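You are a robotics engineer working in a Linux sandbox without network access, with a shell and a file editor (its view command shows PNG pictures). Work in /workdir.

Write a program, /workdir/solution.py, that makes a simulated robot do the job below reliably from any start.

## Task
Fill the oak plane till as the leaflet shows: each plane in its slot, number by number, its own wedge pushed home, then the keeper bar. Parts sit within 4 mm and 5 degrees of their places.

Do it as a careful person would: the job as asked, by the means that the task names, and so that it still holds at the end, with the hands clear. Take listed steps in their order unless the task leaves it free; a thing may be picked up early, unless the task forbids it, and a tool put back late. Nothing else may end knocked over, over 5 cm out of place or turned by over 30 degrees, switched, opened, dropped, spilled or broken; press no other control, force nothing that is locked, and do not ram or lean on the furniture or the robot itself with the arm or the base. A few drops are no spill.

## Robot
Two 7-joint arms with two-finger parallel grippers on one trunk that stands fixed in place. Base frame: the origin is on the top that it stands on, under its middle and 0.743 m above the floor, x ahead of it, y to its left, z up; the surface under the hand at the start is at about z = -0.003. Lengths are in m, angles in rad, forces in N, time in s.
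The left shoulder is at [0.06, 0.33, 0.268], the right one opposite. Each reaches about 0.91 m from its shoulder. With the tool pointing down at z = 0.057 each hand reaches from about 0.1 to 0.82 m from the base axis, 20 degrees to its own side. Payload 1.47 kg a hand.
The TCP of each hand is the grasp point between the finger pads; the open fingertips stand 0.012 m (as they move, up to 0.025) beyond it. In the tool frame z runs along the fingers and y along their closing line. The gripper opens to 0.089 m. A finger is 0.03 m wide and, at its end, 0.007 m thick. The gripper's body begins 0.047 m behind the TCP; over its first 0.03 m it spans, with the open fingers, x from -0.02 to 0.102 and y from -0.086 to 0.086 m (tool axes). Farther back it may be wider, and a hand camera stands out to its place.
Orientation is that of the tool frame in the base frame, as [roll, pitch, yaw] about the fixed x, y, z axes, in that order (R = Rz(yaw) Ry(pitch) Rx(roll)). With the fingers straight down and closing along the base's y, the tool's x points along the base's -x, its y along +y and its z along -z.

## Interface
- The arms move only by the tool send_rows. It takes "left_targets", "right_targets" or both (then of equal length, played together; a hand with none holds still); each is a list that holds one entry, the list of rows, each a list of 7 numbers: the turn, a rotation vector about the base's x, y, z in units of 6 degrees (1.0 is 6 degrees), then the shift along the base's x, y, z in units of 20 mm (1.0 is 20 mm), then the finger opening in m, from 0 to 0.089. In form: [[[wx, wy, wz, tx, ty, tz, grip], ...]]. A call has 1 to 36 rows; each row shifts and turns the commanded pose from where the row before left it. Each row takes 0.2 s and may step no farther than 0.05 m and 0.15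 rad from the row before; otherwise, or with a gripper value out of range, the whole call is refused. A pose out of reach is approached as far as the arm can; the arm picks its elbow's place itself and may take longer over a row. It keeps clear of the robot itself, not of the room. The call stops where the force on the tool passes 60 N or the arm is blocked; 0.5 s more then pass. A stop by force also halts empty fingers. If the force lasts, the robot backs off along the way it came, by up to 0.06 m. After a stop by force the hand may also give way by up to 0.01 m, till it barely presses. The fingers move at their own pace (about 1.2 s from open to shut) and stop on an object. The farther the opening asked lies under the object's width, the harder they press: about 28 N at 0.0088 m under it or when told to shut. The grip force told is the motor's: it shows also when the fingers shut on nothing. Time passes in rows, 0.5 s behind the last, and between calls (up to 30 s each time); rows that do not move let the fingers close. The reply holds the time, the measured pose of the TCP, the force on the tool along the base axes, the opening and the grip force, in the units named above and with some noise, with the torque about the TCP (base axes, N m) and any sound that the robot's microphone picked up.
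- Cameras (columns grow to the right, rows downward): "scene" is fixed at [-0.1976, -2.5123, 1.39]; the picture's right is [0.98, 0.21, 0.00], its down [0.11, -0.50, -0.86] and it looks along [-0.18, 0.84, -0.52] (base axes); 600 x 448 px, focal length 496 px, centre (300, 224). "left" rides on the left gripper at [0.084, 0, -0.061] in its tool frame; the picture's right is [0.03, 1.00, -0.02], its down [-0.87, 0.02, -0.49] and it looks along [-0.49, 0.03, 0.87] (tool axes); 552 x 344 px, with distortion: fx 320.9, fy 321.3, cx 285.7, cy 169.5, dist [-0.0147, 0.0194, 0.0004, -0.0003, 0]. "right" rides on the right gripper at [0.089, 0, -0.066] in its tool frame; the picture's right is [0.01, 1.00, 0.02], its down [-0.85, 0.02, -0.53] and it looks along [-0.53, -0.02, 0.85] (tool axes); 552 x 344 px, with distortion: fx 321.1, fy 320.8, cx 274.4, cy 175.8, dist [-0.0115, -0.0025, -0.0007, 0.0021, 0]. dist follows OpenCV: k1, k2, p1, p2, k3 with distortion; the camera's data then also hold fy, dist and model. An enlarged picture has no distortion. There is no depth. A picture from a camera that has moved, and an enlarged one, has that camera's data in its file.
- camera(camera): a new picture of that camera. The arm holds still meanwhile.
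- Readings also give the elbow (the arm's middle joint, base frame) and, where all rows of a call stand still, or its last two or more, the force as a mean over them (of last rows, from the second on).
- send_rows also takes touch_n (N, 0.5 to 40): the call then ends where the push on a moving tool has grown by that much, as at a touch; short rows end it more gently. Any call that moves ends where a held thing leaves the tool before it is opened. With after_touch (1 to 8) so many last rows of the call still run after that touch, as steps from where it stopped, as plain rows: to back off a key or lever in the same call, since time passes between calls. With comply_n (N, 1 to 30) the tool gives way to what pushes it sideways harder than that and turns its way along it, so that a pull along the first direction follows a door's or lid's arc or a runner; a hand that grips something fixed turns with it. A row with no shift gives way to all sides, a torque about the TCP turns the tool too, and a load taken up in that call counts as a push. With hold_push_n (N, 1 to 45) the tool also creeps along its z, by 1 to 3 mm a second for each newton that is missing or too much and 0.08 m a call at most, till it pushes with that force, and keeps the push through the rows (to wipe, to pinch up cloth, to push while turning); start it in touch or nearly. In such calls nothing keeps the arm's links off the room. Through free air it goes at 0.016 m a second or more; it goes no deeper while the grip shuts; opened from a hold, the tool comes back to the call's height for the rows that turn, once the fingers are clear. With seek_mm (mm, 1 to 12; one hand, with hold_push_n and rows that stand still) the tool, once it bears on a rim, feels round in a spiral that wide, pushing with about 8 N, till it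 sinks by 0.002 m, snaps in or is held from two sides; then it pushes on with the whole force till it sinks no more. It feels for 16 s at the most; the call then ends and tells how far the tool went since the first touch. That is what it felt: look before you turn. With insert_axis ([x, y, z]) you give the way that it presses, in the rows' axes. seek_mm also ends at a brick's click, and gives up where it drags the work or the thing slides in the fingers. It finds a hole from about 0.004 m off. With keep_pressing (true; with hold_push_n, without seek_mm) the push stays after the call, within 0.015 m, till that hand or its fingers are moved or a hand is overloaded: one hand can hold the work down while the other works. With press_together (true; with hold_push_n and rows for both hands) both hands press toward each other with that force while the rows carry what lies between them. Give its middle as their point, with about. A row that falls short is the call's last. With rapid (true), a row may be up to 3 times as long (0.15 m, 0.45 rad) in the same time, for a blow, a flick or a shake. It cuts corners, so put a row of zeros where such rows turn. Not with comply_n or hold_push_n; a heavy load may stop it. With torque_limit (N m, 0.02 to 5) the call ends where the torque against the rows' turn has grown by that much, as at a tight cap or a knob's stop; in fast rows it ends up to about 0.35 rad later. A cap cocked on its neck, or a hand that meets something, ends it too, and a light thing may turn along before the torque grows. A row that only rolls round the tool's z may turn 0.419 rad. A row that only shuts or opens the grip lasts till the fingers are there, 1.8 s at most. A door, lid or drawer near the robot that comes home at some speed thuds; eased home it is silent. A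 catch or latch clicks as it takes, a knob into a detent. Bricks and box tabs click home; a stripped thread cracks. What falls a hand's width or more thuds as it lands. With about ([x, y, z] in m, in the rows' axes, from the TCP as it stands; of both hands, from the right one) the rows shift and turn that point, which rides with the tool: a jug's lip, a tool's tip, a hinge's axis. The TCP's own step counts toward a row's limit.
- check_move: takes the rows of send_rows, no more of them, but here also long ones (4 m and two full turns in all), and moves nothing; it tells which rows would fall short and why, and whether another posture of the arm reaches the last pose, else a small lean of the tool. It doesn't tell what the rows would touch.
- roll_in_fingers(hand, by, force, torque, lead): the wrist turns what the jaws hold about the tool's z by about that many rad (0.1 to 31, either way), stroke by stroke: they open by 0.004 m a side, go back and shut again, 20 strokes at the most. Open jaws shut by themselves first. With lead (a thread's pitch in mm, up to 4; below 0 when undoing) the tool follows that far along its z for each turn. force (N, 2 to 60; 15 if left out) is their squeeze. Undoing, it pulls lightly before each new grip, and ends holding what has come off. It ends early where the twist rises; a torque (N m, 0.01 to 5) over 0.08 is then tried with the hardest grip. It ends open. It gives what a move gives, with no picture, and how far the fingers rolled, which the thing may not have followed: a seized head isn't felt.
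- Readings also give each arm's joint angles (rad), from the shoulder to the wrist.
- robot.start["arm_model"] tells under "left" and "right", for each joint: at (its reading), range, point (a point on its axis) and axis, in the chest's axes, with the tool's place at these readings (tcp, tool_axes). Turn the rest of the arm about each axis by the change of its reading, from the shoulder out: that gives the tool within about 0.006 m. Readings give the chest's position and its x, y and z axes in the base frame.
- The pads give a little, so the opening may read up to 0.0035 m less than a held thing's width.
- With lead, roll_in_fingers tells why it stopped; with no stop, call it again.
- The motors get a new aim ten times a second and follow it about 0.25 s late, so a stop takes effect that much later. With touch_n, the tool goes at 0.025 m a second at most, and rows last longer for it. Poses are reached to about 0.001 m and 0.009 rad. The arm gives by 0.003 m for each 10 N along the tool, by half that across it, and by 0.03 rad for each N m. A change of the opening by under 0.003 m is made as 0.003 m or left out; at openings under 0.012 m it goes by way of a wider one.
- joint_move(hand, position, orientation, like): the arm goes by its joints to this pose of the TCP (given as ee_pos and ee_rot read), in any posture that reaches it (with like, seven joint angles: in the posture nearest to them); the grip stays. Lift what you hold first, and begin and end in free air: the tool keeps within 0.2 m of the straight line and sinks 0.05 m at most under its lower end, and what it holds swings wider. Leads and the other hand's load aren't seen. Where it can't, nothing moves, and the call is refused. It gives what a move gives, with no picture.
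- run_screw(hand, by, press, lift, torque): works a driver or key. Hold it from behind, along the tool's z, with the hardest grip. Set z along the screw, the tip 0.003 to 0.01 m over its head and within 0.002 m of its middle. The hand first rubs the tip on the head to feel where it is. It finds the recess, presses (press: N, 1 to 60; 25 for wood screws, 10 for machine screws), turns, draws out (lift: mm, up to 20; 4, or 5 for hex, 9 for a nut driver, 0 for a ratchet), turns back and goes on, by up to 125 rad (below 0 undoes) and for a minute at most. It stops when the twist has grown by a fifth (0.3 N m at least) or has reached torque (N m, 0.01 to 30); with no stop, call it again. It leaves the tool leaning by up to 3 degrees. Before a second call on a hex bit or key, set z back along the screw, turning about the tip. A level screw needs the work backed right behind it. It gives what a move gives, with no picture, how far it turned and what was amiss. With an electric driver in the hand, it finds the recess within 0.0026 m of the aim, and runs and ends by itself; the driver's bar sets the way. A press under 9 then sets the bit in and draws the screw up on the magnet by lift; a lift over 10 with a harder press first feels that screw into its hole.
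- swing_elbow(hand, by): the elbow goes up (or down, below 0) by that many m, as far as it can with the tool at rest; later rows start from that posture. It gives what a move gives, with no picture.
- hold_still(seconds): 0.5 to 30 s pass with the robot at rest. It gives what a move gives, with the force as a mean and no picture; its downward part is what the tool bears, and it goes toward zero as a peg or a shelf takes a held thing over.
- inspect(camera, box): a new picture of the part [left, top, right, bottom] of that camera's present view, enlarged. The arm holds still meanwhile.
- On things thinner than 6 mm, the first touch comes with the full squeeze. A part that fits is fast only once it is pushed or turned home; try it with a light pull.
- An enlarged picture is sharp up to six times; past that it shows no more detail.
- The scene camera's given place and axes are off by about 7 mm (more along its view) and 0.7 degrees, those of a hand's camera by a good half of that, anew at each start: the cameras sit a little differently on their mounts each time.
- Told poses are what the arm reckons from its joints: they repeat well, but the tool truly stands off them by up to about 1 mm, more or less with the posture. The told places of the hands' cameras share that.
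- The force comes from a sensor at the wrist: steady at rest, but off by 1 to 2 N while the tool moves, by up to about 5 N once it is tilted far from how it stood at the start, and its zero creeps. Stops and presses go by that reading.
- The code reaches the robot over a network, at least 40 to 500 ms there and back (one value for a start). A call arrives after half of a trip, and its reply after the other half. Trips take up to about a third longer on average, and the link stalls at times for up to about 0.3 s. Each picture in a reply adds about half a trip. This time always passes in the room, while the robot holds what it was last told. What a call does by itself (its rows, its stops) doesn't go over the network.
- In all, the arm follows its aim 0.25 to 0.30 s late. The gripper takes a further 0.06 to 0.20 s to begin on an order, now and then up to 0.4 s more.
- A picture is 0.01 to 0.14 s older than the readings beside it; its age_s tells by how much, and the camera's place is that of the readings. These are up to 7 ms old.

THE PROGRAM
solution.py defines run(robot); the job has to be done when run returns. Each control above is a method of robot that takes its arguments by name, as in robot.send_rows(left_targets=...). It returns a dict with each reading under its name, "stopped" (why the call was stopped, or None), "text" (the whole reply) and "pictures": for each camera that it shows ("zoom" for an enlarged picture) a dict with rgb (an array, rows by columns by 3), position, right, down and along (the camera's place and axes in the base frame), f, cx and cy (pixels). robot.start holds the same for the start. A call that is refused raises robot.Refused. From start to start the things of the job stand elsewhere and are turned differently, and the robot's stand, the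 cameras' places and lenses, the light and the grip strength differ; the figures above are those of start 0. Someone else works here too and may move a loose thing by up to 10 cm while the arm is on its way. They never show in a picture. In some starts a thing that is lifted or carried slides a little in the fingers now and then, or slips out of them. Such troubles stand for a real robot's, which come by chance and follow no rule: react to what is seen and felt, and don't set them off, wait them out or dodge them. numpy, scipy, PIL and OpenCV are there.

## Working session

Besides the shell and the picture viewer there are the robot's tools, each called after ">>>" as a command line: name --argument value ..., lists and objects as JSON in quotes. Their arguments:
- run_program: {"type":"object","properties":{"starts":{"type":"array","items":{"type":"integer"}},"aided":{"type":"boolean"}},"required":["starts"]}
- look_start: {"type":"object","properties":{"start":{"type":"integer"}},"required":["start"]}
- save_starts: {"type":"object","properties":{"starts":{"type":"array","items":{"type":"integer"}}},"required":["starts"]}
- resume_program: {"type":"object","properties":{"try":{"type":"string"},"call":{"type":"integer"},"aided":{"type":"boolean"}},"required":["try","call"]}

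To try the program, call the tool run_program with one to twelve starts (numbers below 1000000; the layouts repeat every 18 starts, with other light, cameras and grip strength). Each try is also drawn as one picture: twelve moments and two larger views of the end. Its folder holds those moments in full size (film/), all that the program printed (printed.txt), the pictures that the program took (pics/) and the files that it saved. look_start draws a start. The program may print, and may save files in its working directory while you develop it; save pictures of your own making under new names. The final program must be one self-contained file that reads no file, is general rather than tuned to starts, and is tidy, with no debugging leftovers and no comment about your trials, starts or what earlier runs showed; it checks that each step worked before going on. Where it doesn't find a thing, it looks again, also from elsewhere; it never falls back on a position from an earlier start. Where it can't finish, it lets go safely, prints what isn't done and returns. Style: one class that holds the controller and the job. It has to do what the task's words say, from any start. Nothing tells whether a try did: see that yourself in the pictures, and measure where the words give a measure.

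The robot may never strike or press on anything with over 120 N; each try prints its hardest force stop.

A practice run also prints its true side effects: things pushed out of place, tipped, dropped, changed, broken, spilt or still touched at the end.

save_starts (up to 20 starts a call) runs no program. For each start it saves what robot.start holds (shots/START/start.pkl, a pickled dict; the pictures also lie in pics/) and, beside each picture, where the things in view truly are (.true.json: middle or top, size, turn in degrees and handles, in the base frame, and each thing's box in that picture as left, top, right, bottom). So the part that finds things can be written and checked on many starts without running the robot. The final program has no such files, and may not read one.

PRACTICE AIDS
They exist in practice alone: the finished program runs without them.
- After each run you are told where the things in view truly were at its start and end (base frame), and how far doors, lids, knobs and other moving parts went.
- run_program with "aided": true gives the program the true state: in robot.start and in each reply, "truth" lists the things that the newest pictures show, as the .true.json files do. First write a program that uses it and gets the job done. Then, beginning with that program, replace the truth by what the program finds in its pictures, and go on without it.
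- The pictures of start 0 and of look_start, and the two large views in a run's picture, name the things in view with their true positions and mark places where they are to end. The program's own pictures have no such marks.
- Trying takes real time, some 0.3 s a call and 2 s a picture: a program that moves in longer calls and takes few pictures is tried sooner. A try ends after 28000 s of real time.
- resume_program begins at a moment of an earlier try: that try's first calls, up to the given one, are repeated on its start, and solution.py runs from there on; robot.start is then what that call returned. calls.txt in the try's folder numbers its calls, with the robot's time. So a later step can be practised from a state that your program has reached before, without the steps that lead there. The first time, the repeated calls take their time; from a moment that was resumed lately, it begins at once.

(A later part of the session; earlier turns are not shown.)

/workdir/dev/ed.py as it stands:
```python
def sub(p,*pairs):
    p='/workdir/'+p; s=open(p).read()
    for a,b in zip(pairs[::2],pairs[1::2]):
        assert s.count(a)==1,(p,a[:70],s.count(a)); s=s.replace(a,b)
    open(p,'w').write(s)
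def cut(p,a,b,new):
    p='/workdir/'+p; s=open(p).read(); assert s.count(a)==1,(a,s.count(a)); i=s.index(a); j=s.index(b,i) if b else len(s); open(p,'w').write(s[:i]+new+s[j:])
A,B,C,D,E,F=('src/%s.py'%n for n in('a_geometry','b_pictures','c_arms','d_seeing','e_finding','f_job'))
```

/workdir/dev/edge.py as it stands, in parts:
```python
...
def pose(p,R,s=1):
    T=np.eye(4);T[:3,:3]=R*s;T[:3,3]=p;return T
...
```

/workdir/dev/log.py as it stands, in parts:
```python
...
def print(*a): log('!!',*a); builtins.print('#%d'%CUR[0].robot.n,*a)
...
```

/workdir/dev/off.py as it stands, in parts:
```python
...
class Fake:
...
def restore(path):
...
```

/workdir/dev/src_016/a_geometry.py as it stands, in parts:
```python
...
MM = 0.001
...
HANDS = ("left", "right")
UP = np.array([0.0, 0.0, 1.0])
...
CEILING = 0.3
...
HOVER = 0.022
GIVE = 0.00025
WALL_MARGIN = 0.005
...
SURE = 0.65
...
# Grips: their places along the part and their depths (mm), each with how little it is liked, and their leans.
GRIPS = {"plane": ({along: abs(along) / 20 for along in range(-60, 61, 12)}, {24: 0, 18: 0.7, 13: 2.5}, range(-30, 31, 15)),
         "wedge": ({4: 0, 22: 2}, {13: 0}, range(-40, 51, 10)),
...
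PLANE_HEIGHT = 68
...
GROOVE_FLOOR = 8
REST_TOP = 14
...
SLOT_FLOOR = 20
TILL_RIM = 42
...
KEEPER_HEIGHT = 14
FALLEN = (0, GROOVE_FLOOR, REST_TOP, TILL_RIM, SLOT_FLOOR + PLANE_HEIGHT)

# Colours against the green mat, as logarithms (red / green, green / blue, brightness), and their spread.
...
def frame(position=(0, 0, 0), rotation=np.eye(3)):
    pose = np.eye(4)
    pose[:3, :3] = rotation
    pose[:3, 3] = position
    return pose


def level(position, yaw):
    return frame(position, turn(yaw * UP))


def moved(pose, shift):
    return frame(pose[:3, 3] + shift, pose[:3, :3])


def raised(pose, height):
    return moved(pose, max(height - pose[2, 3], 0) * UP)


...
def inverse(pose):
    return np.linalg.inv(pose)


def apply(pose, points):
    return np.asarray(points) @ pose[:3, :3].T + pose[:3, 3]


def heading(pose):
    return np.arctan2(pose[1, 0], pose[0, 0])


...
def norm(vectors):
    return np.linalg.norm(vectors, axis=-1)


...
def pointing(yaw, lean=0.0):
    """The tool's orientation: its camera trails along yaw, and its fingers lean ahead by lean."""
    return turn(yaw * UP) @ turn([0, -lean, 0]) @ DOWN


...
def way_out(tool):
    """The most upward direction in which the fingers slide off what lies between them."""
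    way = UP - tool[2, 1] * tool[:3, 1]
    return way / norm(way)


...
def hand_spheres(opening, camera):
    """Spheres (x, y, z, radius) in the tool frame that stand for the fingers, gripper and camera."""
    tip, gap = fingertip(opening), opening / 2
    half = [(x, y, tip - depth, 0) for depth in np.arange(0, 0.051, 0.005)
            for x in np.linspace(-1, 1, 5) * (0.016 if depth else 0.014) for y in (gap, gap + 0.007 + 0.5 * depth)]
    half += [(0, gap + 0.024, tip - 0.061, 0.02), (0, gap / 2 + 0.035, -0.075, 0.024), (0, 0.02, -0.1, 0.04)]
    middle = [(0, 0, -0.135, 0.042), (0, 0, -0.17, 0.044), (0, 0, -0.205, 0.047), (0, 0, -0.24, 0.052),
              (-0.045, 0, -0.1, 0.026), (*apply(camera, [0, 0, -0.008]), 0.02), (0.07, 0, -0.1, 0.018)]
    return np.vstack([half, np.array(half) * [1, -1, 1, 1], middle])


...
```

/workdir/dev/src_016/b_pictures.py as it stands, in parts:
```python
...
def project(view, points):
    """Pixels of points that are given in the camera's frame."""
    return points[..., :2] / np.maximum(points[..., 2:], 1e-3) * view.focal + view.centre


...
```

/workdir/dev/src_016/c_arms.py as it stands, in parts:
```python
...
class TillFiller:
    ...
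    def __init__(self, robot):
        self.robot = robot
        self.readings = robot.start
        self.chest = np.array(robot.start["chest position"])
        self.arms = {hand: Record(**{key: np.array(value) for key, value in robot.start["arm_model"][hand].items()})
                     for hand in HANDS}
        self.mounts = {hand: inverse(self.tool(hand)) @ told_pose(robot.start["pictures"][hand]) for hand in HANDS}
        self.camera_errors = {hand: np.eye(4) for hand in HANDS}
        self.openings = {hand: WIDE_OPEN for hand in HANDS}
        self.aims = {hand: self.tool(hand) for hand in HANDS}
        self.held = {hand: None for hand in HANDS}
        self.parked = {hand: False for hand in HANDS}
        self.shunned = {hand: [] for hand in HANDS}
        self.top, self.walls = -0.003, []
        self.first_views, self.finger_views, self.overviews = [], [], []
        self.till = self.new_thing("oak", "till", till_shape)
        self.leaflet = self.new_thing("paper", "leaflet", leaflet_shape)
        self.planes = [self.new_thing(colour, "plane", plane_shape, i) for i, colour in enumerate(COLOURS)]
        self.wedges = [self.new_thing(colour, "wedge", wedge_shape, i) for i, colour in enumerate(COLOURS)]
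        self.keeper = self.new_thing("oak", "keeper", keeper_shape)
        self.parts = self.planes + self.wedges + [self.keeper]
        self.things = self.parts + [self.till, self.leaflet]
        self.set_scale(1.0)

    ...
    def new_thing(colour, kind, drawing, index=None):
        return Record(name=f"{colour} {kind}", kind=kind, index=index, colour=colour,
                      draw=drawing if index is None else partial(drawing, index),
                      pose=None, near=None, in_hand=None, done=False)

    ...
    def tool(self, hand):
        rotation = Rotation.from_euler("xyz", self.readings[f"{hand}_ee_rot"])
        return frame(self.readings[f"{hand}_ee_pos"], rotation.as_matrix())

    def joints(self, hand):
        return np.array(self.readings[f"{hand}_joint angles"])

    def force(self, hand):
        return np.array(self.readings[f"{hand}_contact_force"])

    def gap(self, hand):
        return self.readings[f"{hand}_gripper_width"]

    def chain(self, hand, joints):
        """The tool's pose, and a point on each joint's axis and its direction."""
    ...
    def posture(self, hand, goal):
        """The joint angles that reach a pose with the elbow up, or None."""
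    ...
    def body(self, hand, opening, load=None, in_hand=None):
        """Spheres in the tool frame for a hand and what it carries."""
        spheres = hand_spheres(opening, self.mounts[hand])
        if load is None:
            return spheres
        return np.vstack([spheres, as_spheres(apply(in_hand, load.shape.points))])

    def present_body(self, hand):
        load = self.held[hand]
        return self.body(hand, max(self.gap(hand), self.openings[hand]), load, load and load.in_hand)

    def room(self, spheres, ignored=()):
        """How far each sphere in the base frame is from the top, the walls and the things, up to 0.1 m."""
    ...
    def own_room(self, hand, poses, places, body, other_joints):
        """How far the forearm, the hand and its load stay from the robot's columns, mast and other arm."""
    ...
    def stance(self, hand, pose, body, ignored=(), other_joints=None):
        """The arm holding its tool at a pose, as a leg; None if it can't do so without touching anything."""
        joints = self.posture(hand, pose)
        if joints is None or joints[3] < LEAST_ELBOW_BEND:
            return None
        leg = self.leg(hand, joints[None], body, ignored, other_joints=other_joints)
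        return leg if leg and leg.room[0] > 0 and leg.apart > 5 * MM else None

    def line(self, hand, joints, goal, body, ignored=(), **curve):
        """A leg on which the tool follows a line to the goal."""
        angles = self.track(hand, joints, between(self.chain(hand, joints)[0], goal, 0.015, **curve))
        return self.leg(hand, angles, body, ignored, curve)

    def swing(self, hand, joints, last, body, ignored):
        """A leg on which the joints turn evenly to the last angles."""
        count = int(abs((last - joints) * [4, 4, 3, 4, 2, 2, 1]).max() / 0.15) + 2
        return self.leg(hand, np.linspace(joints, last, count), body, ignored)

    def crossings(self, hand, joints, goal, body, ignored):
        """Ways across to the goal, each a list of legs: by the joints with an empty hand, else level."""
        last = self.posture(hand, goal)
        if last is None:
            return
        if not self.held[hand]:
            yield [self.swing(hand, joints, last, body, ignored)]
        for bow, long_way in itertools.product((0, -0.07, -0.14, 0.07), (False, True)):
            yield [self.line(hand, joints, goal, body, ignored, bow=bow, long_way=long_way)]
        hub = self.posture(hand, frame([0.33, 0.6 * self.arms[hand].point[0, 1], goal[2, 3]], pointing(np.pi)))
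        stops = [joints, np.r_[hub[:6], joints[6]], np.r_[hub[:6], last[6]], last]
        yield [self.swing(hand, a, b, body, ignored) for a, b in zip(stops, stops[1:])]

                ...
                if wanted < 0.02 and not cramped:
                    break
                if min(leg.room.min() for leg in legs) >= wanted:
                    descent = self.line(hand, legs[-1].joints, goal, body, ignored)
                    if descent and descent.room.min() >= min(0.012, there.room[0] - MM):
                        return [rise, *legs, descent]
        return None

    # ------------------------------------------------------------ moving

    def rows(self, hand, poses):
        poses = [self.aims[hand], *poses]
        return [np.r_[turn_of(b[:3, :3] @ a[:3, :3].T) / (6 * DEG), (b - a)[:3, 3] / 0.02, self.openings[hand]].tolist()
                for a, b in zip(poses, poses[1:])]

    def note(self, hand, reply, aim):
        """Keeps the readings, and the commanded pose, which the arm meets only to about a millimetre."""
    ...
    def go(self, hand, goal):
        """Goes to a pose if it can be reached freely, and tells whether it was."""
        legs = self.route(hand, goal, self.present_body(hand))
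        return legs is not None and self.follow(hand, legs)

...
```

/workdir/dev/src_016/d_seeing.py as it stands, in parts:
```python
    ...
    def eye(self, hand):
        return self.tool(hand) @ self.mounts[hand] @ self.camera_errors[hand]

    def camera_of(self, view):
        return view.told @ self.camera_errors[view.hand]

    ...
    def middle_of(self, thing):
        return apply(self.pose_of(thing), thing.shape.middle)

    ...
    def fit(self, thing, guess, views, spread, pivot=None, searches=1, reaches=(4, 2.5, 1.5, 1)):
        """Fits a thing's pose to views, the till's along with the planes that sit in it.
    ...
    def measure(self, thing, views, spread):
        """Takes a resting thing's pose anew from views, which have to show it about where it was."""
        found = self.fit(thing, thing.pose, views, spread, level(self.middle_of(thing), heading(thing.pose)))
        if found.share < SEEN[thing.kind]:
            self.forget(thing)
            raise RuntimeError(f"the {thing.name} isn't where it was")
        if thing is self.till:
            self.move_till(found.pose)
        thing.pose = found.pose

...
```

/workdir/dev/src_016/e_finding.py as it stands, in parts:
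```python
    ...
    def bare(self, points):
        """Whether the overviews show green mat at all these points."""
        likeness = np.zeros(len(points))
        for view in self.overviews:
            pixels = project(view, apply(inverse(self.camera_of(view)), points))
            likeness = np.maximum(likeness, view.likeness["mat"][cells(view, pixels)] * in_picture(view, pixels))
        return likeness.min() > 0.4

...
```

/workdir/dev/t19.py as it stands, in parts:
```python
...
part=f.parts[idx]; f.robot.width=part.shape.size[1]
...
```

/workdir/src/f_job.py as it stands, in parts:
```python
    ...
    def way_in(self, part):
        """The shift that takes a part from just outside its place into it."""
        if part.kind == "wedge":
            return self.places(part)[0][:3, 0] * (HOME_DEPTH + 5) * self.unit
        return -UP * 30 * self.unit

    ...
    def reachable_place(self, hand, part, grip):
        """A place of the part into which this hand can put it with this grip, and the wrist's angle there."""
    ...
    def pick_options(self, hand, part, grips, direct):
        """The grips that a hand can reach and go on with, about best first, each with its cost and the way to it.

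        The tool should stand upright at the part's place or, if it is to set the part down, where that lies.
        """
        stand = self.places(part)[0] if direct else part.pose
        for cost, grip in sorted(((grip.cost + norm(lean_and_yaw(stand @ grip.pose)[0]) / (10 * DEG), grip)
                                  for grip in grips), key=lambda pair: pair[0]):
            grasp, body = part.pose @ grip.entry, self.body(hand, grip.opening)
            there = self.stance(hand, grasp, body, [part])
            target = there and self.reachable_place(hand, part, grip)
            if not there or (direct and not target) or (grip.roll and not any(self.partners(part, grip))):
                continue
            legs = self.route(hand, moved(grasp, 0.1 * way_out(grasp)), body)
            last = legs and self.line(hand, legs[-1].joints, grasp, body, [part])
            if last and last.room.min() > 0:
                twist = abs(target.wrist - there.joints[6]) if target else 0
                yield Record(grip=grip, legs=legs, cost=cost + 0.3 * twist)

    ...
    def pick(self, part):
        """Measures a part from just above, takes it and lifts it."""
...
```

View /workdir/pics/a.png

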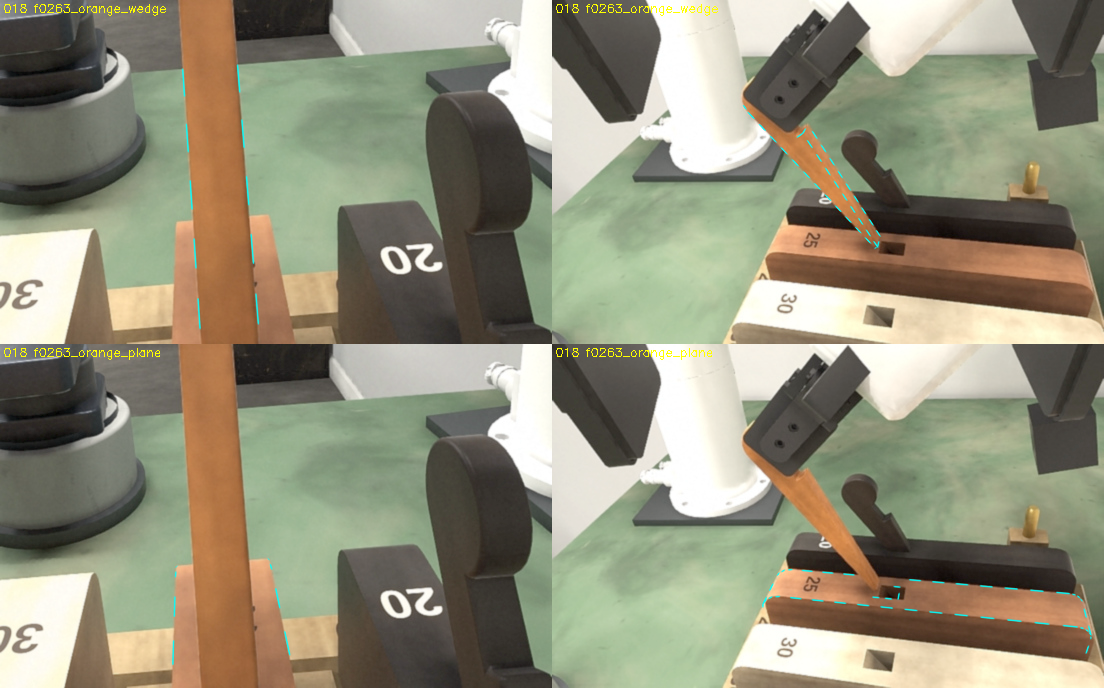

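```bash
cd /workdir/dev; ls ../runs/016_start0/f*keeper*; cat > t20.py <<'E'
from off import *
f,V,d,by=restore(sys.argv[1]); h=[k for k in HANDS if f.held[k]][0]; v=[v for v in V if v.hand!=h][0]
T=inverse(f.camera_of(v))@f.tool(h); g=f.gap(h); sc=5
im=cv2.resize((255*(v.image[...,::-1]/255.)**.55).astype(np.uint8),None,fx=sc,fy=sc,interpolation=cv2.INTER_CUBIC)
S=hand_spheres(g,f.mounts[h]); eye=inverse(T)[:3,3]; print(eye,g); S=S[(S[:,3]==0)&(S[:,0]*np.sign(eye[0])>.013)]
P=(project(v,apply(T,S[:,:3]))+.5)*sc
for p in P: cv2.circle(im,tuple(p.astype(int)),2,(0,255,255),-1)
lo=(P.min(0)-60).clip(0).astype(int); hi=(P.max(0)+60).astype(int); cv2.imwrite('../pics/a.png',im[lo[1]:hi[1],lo[0]:hi[0]][::-1,::-1])
E
python3 t20.py $(ls ../runs/016_start0/f*keeper* | sed -n 2p)
```

```text
../runs/016_start0/f0292_oak_keeper.pkl
../runs/016_start0/f0303_oak_keeper.pkl
../runs/016_start0/f0308_oak_keeper.pkl
[ 0.22  0.15 -0.2 ] 0.0236
```

View /workdir/pics/a.png

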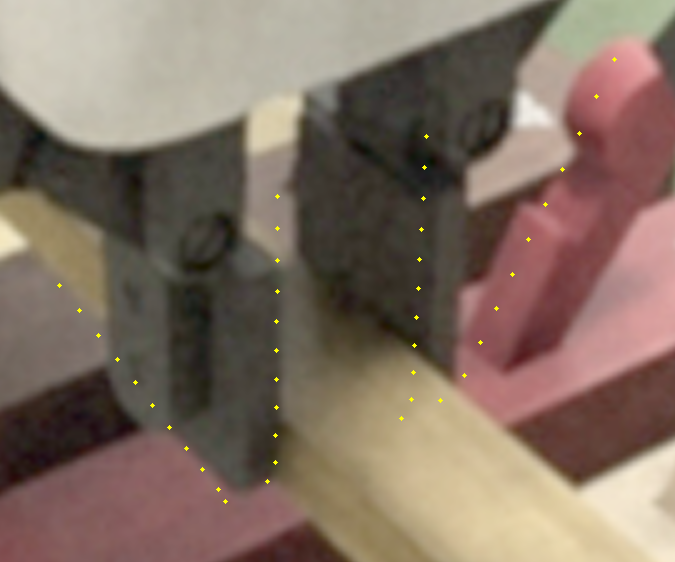

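```bash
cd /workdir; grep -h "REFUSED" runs/01[678]_*/log.txt | sed 's/^#[0-9]* //' | cut -c1-260 | sort | uniq -c | sort -rn | head; grep -c REFUSED runs/01[678]_*/log.txt | grep -v ':0'; grep -ho "heard:.*" runs/01[678]_*/log.txt | sort | uniq -c; grep -B2 -m1 REFUSED runs/017_start5/log.txt | cut -c1-200; cat dev/t19.py; cat dev/t11.py
```

```text
      3 joint_move REFUSED it found no way there; nothing moved
runs/017_start5/log.txt:3
      2 heard:thud
#239 518s r go<put_in 7 [482.7 -279.5 244.9] [179.9 -39.9 -0.2] F [0.3,-0.7,0.2] M [0.14,0.05,0.08] g 12.0 24 
 TRUE cream wedge [0.539,-0.28,0.219] 180.0 0 [0.206,0.231] by [0. 1. 169.]
#240 joint_move REFUSED it found no way there; nothing moved
from off import *
st,idx=int(sys.argv[1]),int(sys.argv[2])
f=world(st); V=offline(st)[1]; f.overviews=[prepare_search(V[n]) for n in('r0','r1','r2','r3','l0','l1')]
f.measure=lambda *a:None; f.measure_in_hand=lambda *a:None; f.shoot=lambda *a:None
for p in f.parts[:idx]: p.pose=f.places(p)[0]; p.done=True
part=f.parts[idx]; f.robot.width=part.shape.size[1]
h,g=f.pick(part); print(h,g.what,f.joints(h),f.tool(h)[:3,3])
print(f.arms[h].range.T)
leg=f.leg
def L(hand,angles,body,ignored,curve=None,other_joints=None):
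    r=leg(hand,angles,body,ignored,curve,other_joints)
    if angles is None: print('  no track',curve)
    else:
        poses, places, _ = map(np.array, zip(*(f.chain(hand, joints) for joints in angles)))
        ap=f.own_room(hand,poses,places,body,other_joints)
        print('  leg',curve,len(angles),poses[-1][:3,3],angles[-1],'apart %.0f %.0f'%(ap[0]*1e3,ap.min()*1e3),r and 'room %.0f %.0f %.0f'%(r.room[0]*1e3,r.room.min()*1e3,r.room[-1]*1e3))
    return r
t=f.reachable_place(h,part,g)
f.leg=L
if t: f.travel(h,[moved(t.place,HOVER*UP-f.way_in(part))@inverse(part.in_hand)])
else: f.set_down(h)
from off import *
def one(st):
    f=world(st); V=offline(st)[1]; f.overviews=[prepare_search(V[n]) for n in('r0','r1','r2','r3','l0','l1')]; out=[]
    f.measure=lambda *a:None; f.measure_in_hand=lambda *a:None; f.shoot=lambda *a:None
    pick=f.pick; follow=f.follow
    def p(part): h,g=pick(part); out.append('%s%s'%(h[0],','.join(map(str,g.what[:2]+g.what[3:4])))+(':%.0f'%((g.opening-g.width)*500) if g.opening-g.width<.01 else '')+'c'*(not np.allclose(g.entry,g.pose))); return h,g
    def fo(h,legs):
        if f.held[h]:
            z=apply(legs[0].goal@f.held[h].in_hand,f.held[h].shape.points)[:,2].min()
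            out.append('%.0f%s'%(z*100,'H' if len(legs)>3 else 'b'*bool(legs[1].curve['bow'])+'L'*legs[1].curve['long_way']))
        return follow(h,legs)
    f.pick=p; f.follow=fo; t0=time.time()
    for part in f.parts:
        f.robot.width=part.shape.size[1]; t=time.time()
        try:
            h,place=f.fetch(part); o=other_hand(h); f.travel(h,[moved(place,HOVER*UP-f.way_in(part))@inverse(part.in_hand)]); f.watch(o,part)
            E=f.eye(o); d=norm(E[:3,3]-apply(place,part.shape.middle)+f.way_in(part)/2); tl=np.arccos(-E[2,2])/DEG-5; V0=VIEWS[part.kind]; yw=abs(wrap(np.arctan2(E[1,2],E[0,2])-heading(f.till.pose)))/DEG-90
            if abs(d-V0[0])>.02 or abs(tl-V0[2])>5 or abs(yw-V0[1])>10: out.append('{%.2f,%.0f,%.0f}'%(d,yw,tl))
            f.move(h,place@inverse(part.in_hand)); f.let_go(h)
            if part.kind=='wedge':
                f.robot.width=0
                if not any(f.park(other_hand(h)) or f.press(h,part) for h in HANDS): out.append('NOPRESS')
        except RuntimeError as e: out.append('<%s>'%e); f.held={h:None for h in HANDS}
        part.pose=f.places(part)[0]; part.done=True; out.append('|' if time.time()-t<6 else '(%.0fs)|'%(time.time()-t))
    return '%d %.0fs '%(st,time.time()-t0)+' '.join(out)
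print(*pmap(one,[int(a) for a in sys.argv[1:]] or range(18)),sep='\n')
```

```bash
cd /workdir/dev; cat > e30.py <<'E'
from ed import *
sub(A,'''{24: 0, 18: 0.7, 13: 2.5}''','''{24: 0, 18: 0.7, 13: 2.5, 6: 5}''',
'''    half += [(0, gap + 0.024,''','''    half += [(x, gap + 0.016, tip - depth, 0) for depth in (0.008, 0.013) for x in (-0.008, 0, 0.008)]
    half += [(0, gap + 0.024,''',
'''FALLEN = (0, GROOVE_FLOOR, REST_TOP, TILL_RIM, SLOT_FLOOR + PLANE_HEIGHT)
''','''
# How parts may lie: rolls and pitches (degrees), heights of the lowest point (mm), and the spread of a fit.
STANDING = Record(rolls=(0,), pitches=(0,), heights=(0,), spread=(2, 2, 0.5, 0, 0, 1))
SHELVED = Record(rolls=(0,), pitches=(0,), heights=(0, GROOVE_FLOOR), spread=STANDING.spread)
FALLEN = Record(rolls=(0, 90, -90, 180), pitches=(0,), spread=STANDING.spread,
                heights=(0, GROOVE_FLOOR, REST_TOP, TILL_RIM, SLOT_FLOOR + PLANE_HEIGHT))
LEANING = Record(rolls=range(0, 360, 30), pitches=(0, 8, -8, 20, -20), heights=(0, REST_TOP), spread=(2, 2, 4, 8, 4, 1))
''','GIVE = 0.00025','GIVE = 0.0003')
sub(C,'pose=None, near=None, in_hand=None, done=False)','pose=None, near=None, in_hand=None, done=False, tried=[])',
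'self.first_views, self.finger_views, self.overviews = [], [], []','self.first_views, self.finger_views, self.mat_views = [], [], []',
'''        return np.array(self.readings[f"{hand}_contact_force"])''','''        return np.array(self.readings.get(f"{hand}_mean force", self.readings[f"{hand}_contact_force"]))''')
cut(C,'    def crossings(','    # ------------------------------------------------------------ moving','''    def crossings(self, hand, joints, goal, body, load):
        """Ways across to the goal, each a list of legs: by the joints with an empty hand, else level."""
        last = self.posture(hand, goal)
        if last is None:
            return
        if not load:
            yield [self.swing(hand, joints, last, body, [])]
        for bow, long_way in itertools.product((0, -0.07, -0.14, 0.07), (False, True)):
            yield [self.line(hand, joints, goal, body, [load], bow=bow, long_way=long_way)]
        hub = self.posture(hand, frame([0.33, 0.6 * self.arms[hand].point[0, 1], goal[2, 3]], pointing(np.pi)))
        stops = [joints, np.r_[hub[:6], joints[6]], np.r_[hub[:6], last[6]], last]
        yield [self.swing(hand, a, b, body, [load]) for a, b in zip(stops, stops[1:])]

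    def route(self, hand, joints, goal, body, load=None):
        """Legs that lead from these joint angles up, across and down to the goal, touching nothing; or None."""
        start, there = self.chain(hand, joints)[0], self.stance(hand, goal, body, [load])
        if not there or there.room[0] < 2 * MM:
            return None
        lowest = min((body[:, :3] @ pose[2, :3] - body[:, 3]).min() for pose in (start, goal))
        height = max(start[2, 3], self.top + 0.1 - lowest if norm((goal - start)[:2, 3]) > 0.05 else 0)
        heights = np.unique(np.minimum(height + np.array([0, 0.025, 0.05, 0.08, 0.12, 0.18]), CEILING))
        for cramped, height in itertools.product((False, True), heights):
            rise = self.line(hand, joints, raised(start, height), body, [load])
            if not rise or rise.room.min() < min(0.012, rise.room[0] - MM):
                continue
            for legs in filter(all, self.crossings(hand, rise.joints, raised(goal, height), body, load)):
                wanted = min(0.02, legs[0].room[0] - MM, legs[-1].room[-1] - MM)
                if wanted < 0.02 and not cramped:
                    break
                if min(leg.room.min() for leg in legs) >= wanted:
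                    descent = self.line(hand, legs[-1].joints, goal, body, [load])
                    if descent and descent.room.min() >= min(0.012, there.room[0] - MM):
                        return [rise, *legs, descent]
        return None

''')
sub(C,'legs = self.route(hand, goal, self.present_body(hand))','legs = self.route(hand, self.joints(hand), goal, self.present_body(hand), self.held[hand])',
'''        found = self.fit(thing, thing.pose, views, spread, level(self.middle_of(thing), heading(thing.pose)))
''','''        pivot = level(self.middle_of(thing), heading(thing.pose))
        found = self.fit(thing, thing.pose, views, spread, pivot)
        if found.share < SURE:
            farther = self.fit(thing, thing.pose, views, np.multiply(spread, (4, 4, 1, 1, 1, 3)), pivot, searches=2)
            found = farther if farther.share > found.share + 0.05 else found
''')
sub(F,'legs = self.route(hand, moved(grasp, 0.1 * way_out(grasp)), body)','legs = self.route(hand, self.joints(hand), moved(grasp, 0.1 * way_out(grasp)), body)')
E
python3 e30.py; sed -i 's/f.overviews/f.mat_views/' t11.py t19.py; sed -i 's/self.overviews/self.mat_views/' ../src/e_finding.py
cat > t21.py <<'E'
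"""t21 s-file part : replays pick+travel from a logged state with the fake robot, printing the legs"""
from off import *
f,V,d,by=restore(sys.argv[1]); part=by[sys.argv[2]]; f.robot=Fake(f); f.robot.rep=dict(f.readings); f.aims={h:f.tool(h) for h in HANDS}
f.measure=lambda *a:None; f.shoot=lambda *a:None; f.robot.width=part.shape.size[1]
h,g=f.pick(part); print(h,g.what,f.joints(h),f.tool(h)[:3,3]); print(f.arms[h].range.T)
leg=f.leg; n=[0]
def L(hand,angles,body,ignored,curve=None,other_joints=None):
    r=leg(hand,angles,body,ignored,curve,other_joints); n[0]+=1
    if n[0]>14: return r
    if angles is None: print('  no track',curve)
    else:
        poses, places, _ = map(np.array, zip(*(f.chain(hand, joints) for joints in angles)))
        ap=f.own_room(hand,poses,places,body,other_joints)
        print('  leg',curve and list(curve.values()),len(angles),poses[-1][:3,3],angles[-1],'apart %.0f %.0f %.0f'%(ap[0]*1e3,ap.min()*1e3,ap[-1]*1e3),r and 'room %.0f %.0f %.0f'%(r.room[0]*1e3,r.room.min()*1e3,r.room[-1]*1e3))
    return r
t=f.reachable_place(h,part,g); f.leg=L
print(f.go(h,moved(t.place,HOVER*UP-f.way_in(part))@inverse(part.in_hand)))
E
ls ../runs/017_start5/s02*; python3 t21.py ../runs/018_start17/s0304.pkl "orange wedge"; python3 t21.py $(ls ../runs/017_start5/s02[45]* | head -1) "cream wedge"
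```

```text
../runs/017_start5/s0216.pkl
../runs/017_start5/s0231.pkl
../runs/017_start5/s0248.pkl
../runs/017_start5/s0259.pkl
../runs/017_start5/s0270.pkl
../runs/017_start5/s0281.pkl
../runs/017_start5/s0292.pklTraceback (most recent call last):
  File "/workdir/dev/e30.py", line 53, in <module>
    sub(C,'legs = self.route(hand, goal, self.present_body(hand))','legs = self.route(hand, self.joints(hand), goal, self.present_body(hand), self.held[hand])',
    ~~~^^^^^^^^^^^^^^^^^^^^^^^^^^^^^^^^^^^^^^^^^^^^^^^^^^^^^^^^^^^^^^^^^^^^^^^^^^^^^^^^^^^^^^^^^^^^^^^^^^^^^^^^^^^^^^^^^^^^^^^^^^^^^^^^^^^^^^^^^^^^^^^^^^^^^^^^^
    '''        found = self.fit(thing, thing.pose, views, spread, level(self.middle_of(thing), heading(thing.pose)))
    ^^^^^^^^^^^^^^^^^^^^^^^^^^^^^^^^^^^^^^^^^^^^^^^^^^^^^^^^^^^^^^^^^^^^^^^^^^^^^^^^^^^^^^^^^^^^^^^^^^^^^^^^^^^^^^^^
    ...<4 lines>...
                found = farther if farther.share > found.share + 0.05 else found
                ^^^^^^^^^^^^^^^^^^^^^^^^^^^^^^^^^^^^^^^^^^^^^^^^^^^^^^^^^^^^^^^^
    ''')
    ^^^^
  File "/workdir/dev/ed.py", line 4, in sub
    assert s.count(a)==1,(p,a[:70],s.count(a)); s=s.replace(a,b)
           ^^^^^^^^^^^^^
AssertionError: ('/workdir/src/c_arms.py', '        found = self.fit(thing, thing.pose, views, spread, level(self.', 0)
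Traceback (most recent call last):
  File "/workdir/dev/t21.py", line 5, in <module>
    h,g=f.pick(part); print(h,g.what,f.joints(h),f.tool(h)[:3,3]); print(f.arms[h].range.T)
        ~~~~~~^^^^^^
  File "<string>", line 1442, in pick
  File "<string>", line 1411, in plan_pick
  File "<string>", line 914, in park
  File "<string>", line 902, in travel
  File "<string>", line 902, in <genexpr>
  File "<string>", line 897, in go
TypeError: TillFiller.route() missing 1 required positional argument: 'body'
Traceback (most recent call last):
  File "/workdir/dev/t21.py", line 5, in <module>
    h,g=f.pick(part); print(h,g.what,f.joints(h),f.tool(h)[:3,3]); print(f.arms[h].range.T)
        ~~~~~~^^^^^^
  File "<string>", line 1442, in pick
  File "<string>", line 1411, in plan_pick
  File "<string>", line 914, in park
  File "<string>", line 902, in travel
  File "<string>", line 902, in <genexpr>
  File "<string>", line 897, in go
TypeError: TillFiller.route() missing 1 required positional argument: 'body'
```

```bash
cd /workdir/dev; cat > e31.py <<'E'
from ed import *
sub(C,'legs = self.route(hand, goal, self.present_body(hand))','legs = self.route(hand, self.joints(hand), goal, self.present_body(hand), self.held[hand])')
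sub(D,'''        found = self.fit(thing, thing.pose, views, spread, level(self.middle_of(thing), heading(thing.pose)))
''','''        pivot = level(self.middle_of(thing), heading(thing.pose))
        found = self.fit(thing, thing.pose, views, spread, pivot)
        if found.share < SURE:
            farther = self.fit(thing, thing.pose, views, np.multiply(spread, (4, 4, 1, 1, 1, 3)), pivot, searches=2)
            found = farther if farther.share > found.share + 0.05 else found
''')
sub(F,'legs = self.route(hand, moved(grasp, 0.1 * way_out(grasp)), body)','legs = self.route(hand, self.joints(hand), moved(grasp, 0.1 * way_out(grasp)), body)')
E
python3 e31.py;  python3 t21.py ../runs/018_start17/s0304.pkl "orange wedge" 2>&1 | tail -18; python3 t21.py ../runs/017_start5/s0231.pkl "cream wedge" 2>&1 | tail -18
```

```text
left (4, 40, 13, 3, 0) [ 0.23  0.09 -0.14  2.5  -2.8   0.15  2.88] [0.49 0.28 0.07]
[[-3.05 -2.02 -3.05 -0.05 -3.05 -1.66 -3.05]
 [ 3.05  2.06  3.05  3.16  3.05  3.11  3.05]]
  leg None 1 [0.24 0.08 0.23] [ 0.84 -0.38  0.    2.4   0.18  1.32  0.67] apart 136 136 136 room 26 26 26
  leg {} 11 [0.49 0.28 0.21] [ 0.25 -0.41 -0.25  2.77 -0.91  0.11  0.85] apart 127 76 76 room 32 32 32
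  leg [0, False] 23 [0.24 0.08 0.23] [ 1.   -0.39 -0.14  2.41  0.13  1.32  0.72] apart 76 72 136 room 32 12 26
  leg [0, True] 52 [0.24 0.08 0.23] [-0.53 -0.94  1.02  2.33  0.77  1.73  6.32] apart 76 47 47 None
  leg [-0.07, False] 36 [0.24 0.07 0.23] [ 1.01 -0.39 -0.15  2.41  0.13  1.31  0.72] apart 76 48 135 room 32 4 26
  leg [-0.07, True] 52 [0.24 0.08 0.23] [-0.66 -1.11  1.03  2.31  0.86  1.87  6.21] apart 76 15 15 None
  leg [-0.14, False] 49 [0.24 0.08 0.23] [ 0.99 -0.39 -0.14  2.41  0.13  1.31  0.72] apart 76 23 135 room 32 -3 26
  leg [-0.14, True] 52 [0.24 0.08 0.23] [-0.79 -1.31  1.02  2.29  0.95  2.04  6.09] apart 76 -18 -18 None
  leg [0.07, False] 36 [0.24 0.08 0.23] [ 0.98 -0.39 -0.13  2.41  0.14  1.32  0.71] apart 76 76 136 room 32 -3 26
  leg [0.07, True] 52 [0.24 0.08 0.23] [-0.3  -0.71  0.92  2.36  0.62  1.56  6.49] apart 76 76 92 None
  leg None 16 [0.33 0.2  0.23] [ 0.45 -0.59  0.    2.58  0.    1.16  0.85] apart 76 76 110 room 32 30 59
  leg None 3 [0.33 0.2  0.23] [ 0.45 -0.59  0.    2.58  0.    1.16  0.67] apart 110 110 110 room 59 50 50
  leg None 12 [0.24 0.08 0.23] [ 0.84 -0.38  0.    2.4   0.18  1.32  0.67] apart 110 110 136 room 50 12 26
  leg {} 12 [0.49 0.28 0.23] [ 0.35 -0.49 -0.31  2.75 -0.8   0.22  0.75] apart 127 76 80 room 32 32 35
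True
right (4, 40, 13, 3, 0) [ 0.38  0.16 -0.13  2.87  0.26 -0.59 -0.01] [ 0.48 -0.28  0.08]
[[-3.05 -2.02 -3.05 -0.05 -3.05 -1.66 -3.05]
 [ 3.05  2.06  3.05  3.16  3.05  3.11  3.05]]
  leg None 1 [0.25 0.02 0.24] [ 0.97 -0.13  0.    2.14  0.21  1.31  0.84] apart 159 159 159 room 26 26 26
  leg {} 11 [ 0.48 -0.28  0.22] [ 0.55 -0.21 -0.17  2.38  2.39 -0.4  -2.16] apart 58 55 139 room 43 43 44
  leg [0, False] 27 [0.25 0.02 0.24] [ 0.95  0.39 -0.01  1.56  3.35 -1.37 -2.31] apart 139 139 165 None
  leg [0, True] 53 [0.25 0.02 0.24] [ 0.86  0.39  0.12  1.56  3.31 -1.36  4.02] apart 139 139 165 None
  leg [-0.07, False] 38 [0.25 0.02 0.24] [ 0.91  0.39  0.05  1.56  3.33 -1.36 -2.29] apart 139 139 165 None
  leg [-0.07, True] 53 [0.25 0.02 0.24] [ 0.48  0.46  0.68  1.55  3.09 -1.35  4.22] apart 139 114 165 None
  leg [-0.14, False] 51 [0.25 0.02 0.24] [ 0.86  0.39  0.12  1.56  3.31 -1.36 -2.27] apart 139 114 165 None
  leg [-0.14, True] 53 [0.25 0.02 0.24] [-1.34 -1.18  1.39  1.71  4.29 -1.95  3.13] apart 139 -9 9 None
  leg [0.07, False] 38 [0.25 0.02 0.24] [ 0.98  0.39 -0.04  1.56  3.36 -1.37 -2.32] apart 139 139 165 None
  leg [0.07, True] 53 [0.25 0.02 0.24] [ 1.27  0.41 -0.45  1.57  3.51 -1.4   3.83] apart 139 139 149 None
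  leg None 33 [ 0.33 -0.2   0.24] [ 0.46 -0.6   0.    2.54  0.    1.2  -2.16] apart 139 116 116 room 44 2 33
  leg None 21 [ 0.33 -0.2   0.24] [ 0.46 -0.6   0.    2.54  0.    1.2   0.84] apart 116 116 116 room 33 19 79
  leg None 15 [0.25 0.02 0.24] [ 0.97 -0.13  0.    2.14  0.21  1.31  0.84] apart 116 116 159 room 79 17 26
  leg {} 13 [ 0.48 -0.28  0.24] [ 0.62 -0.24 -0.25  2.31  2.48 -0.48 -2.28] apart 58 55 147 room 43 43 45
True
```

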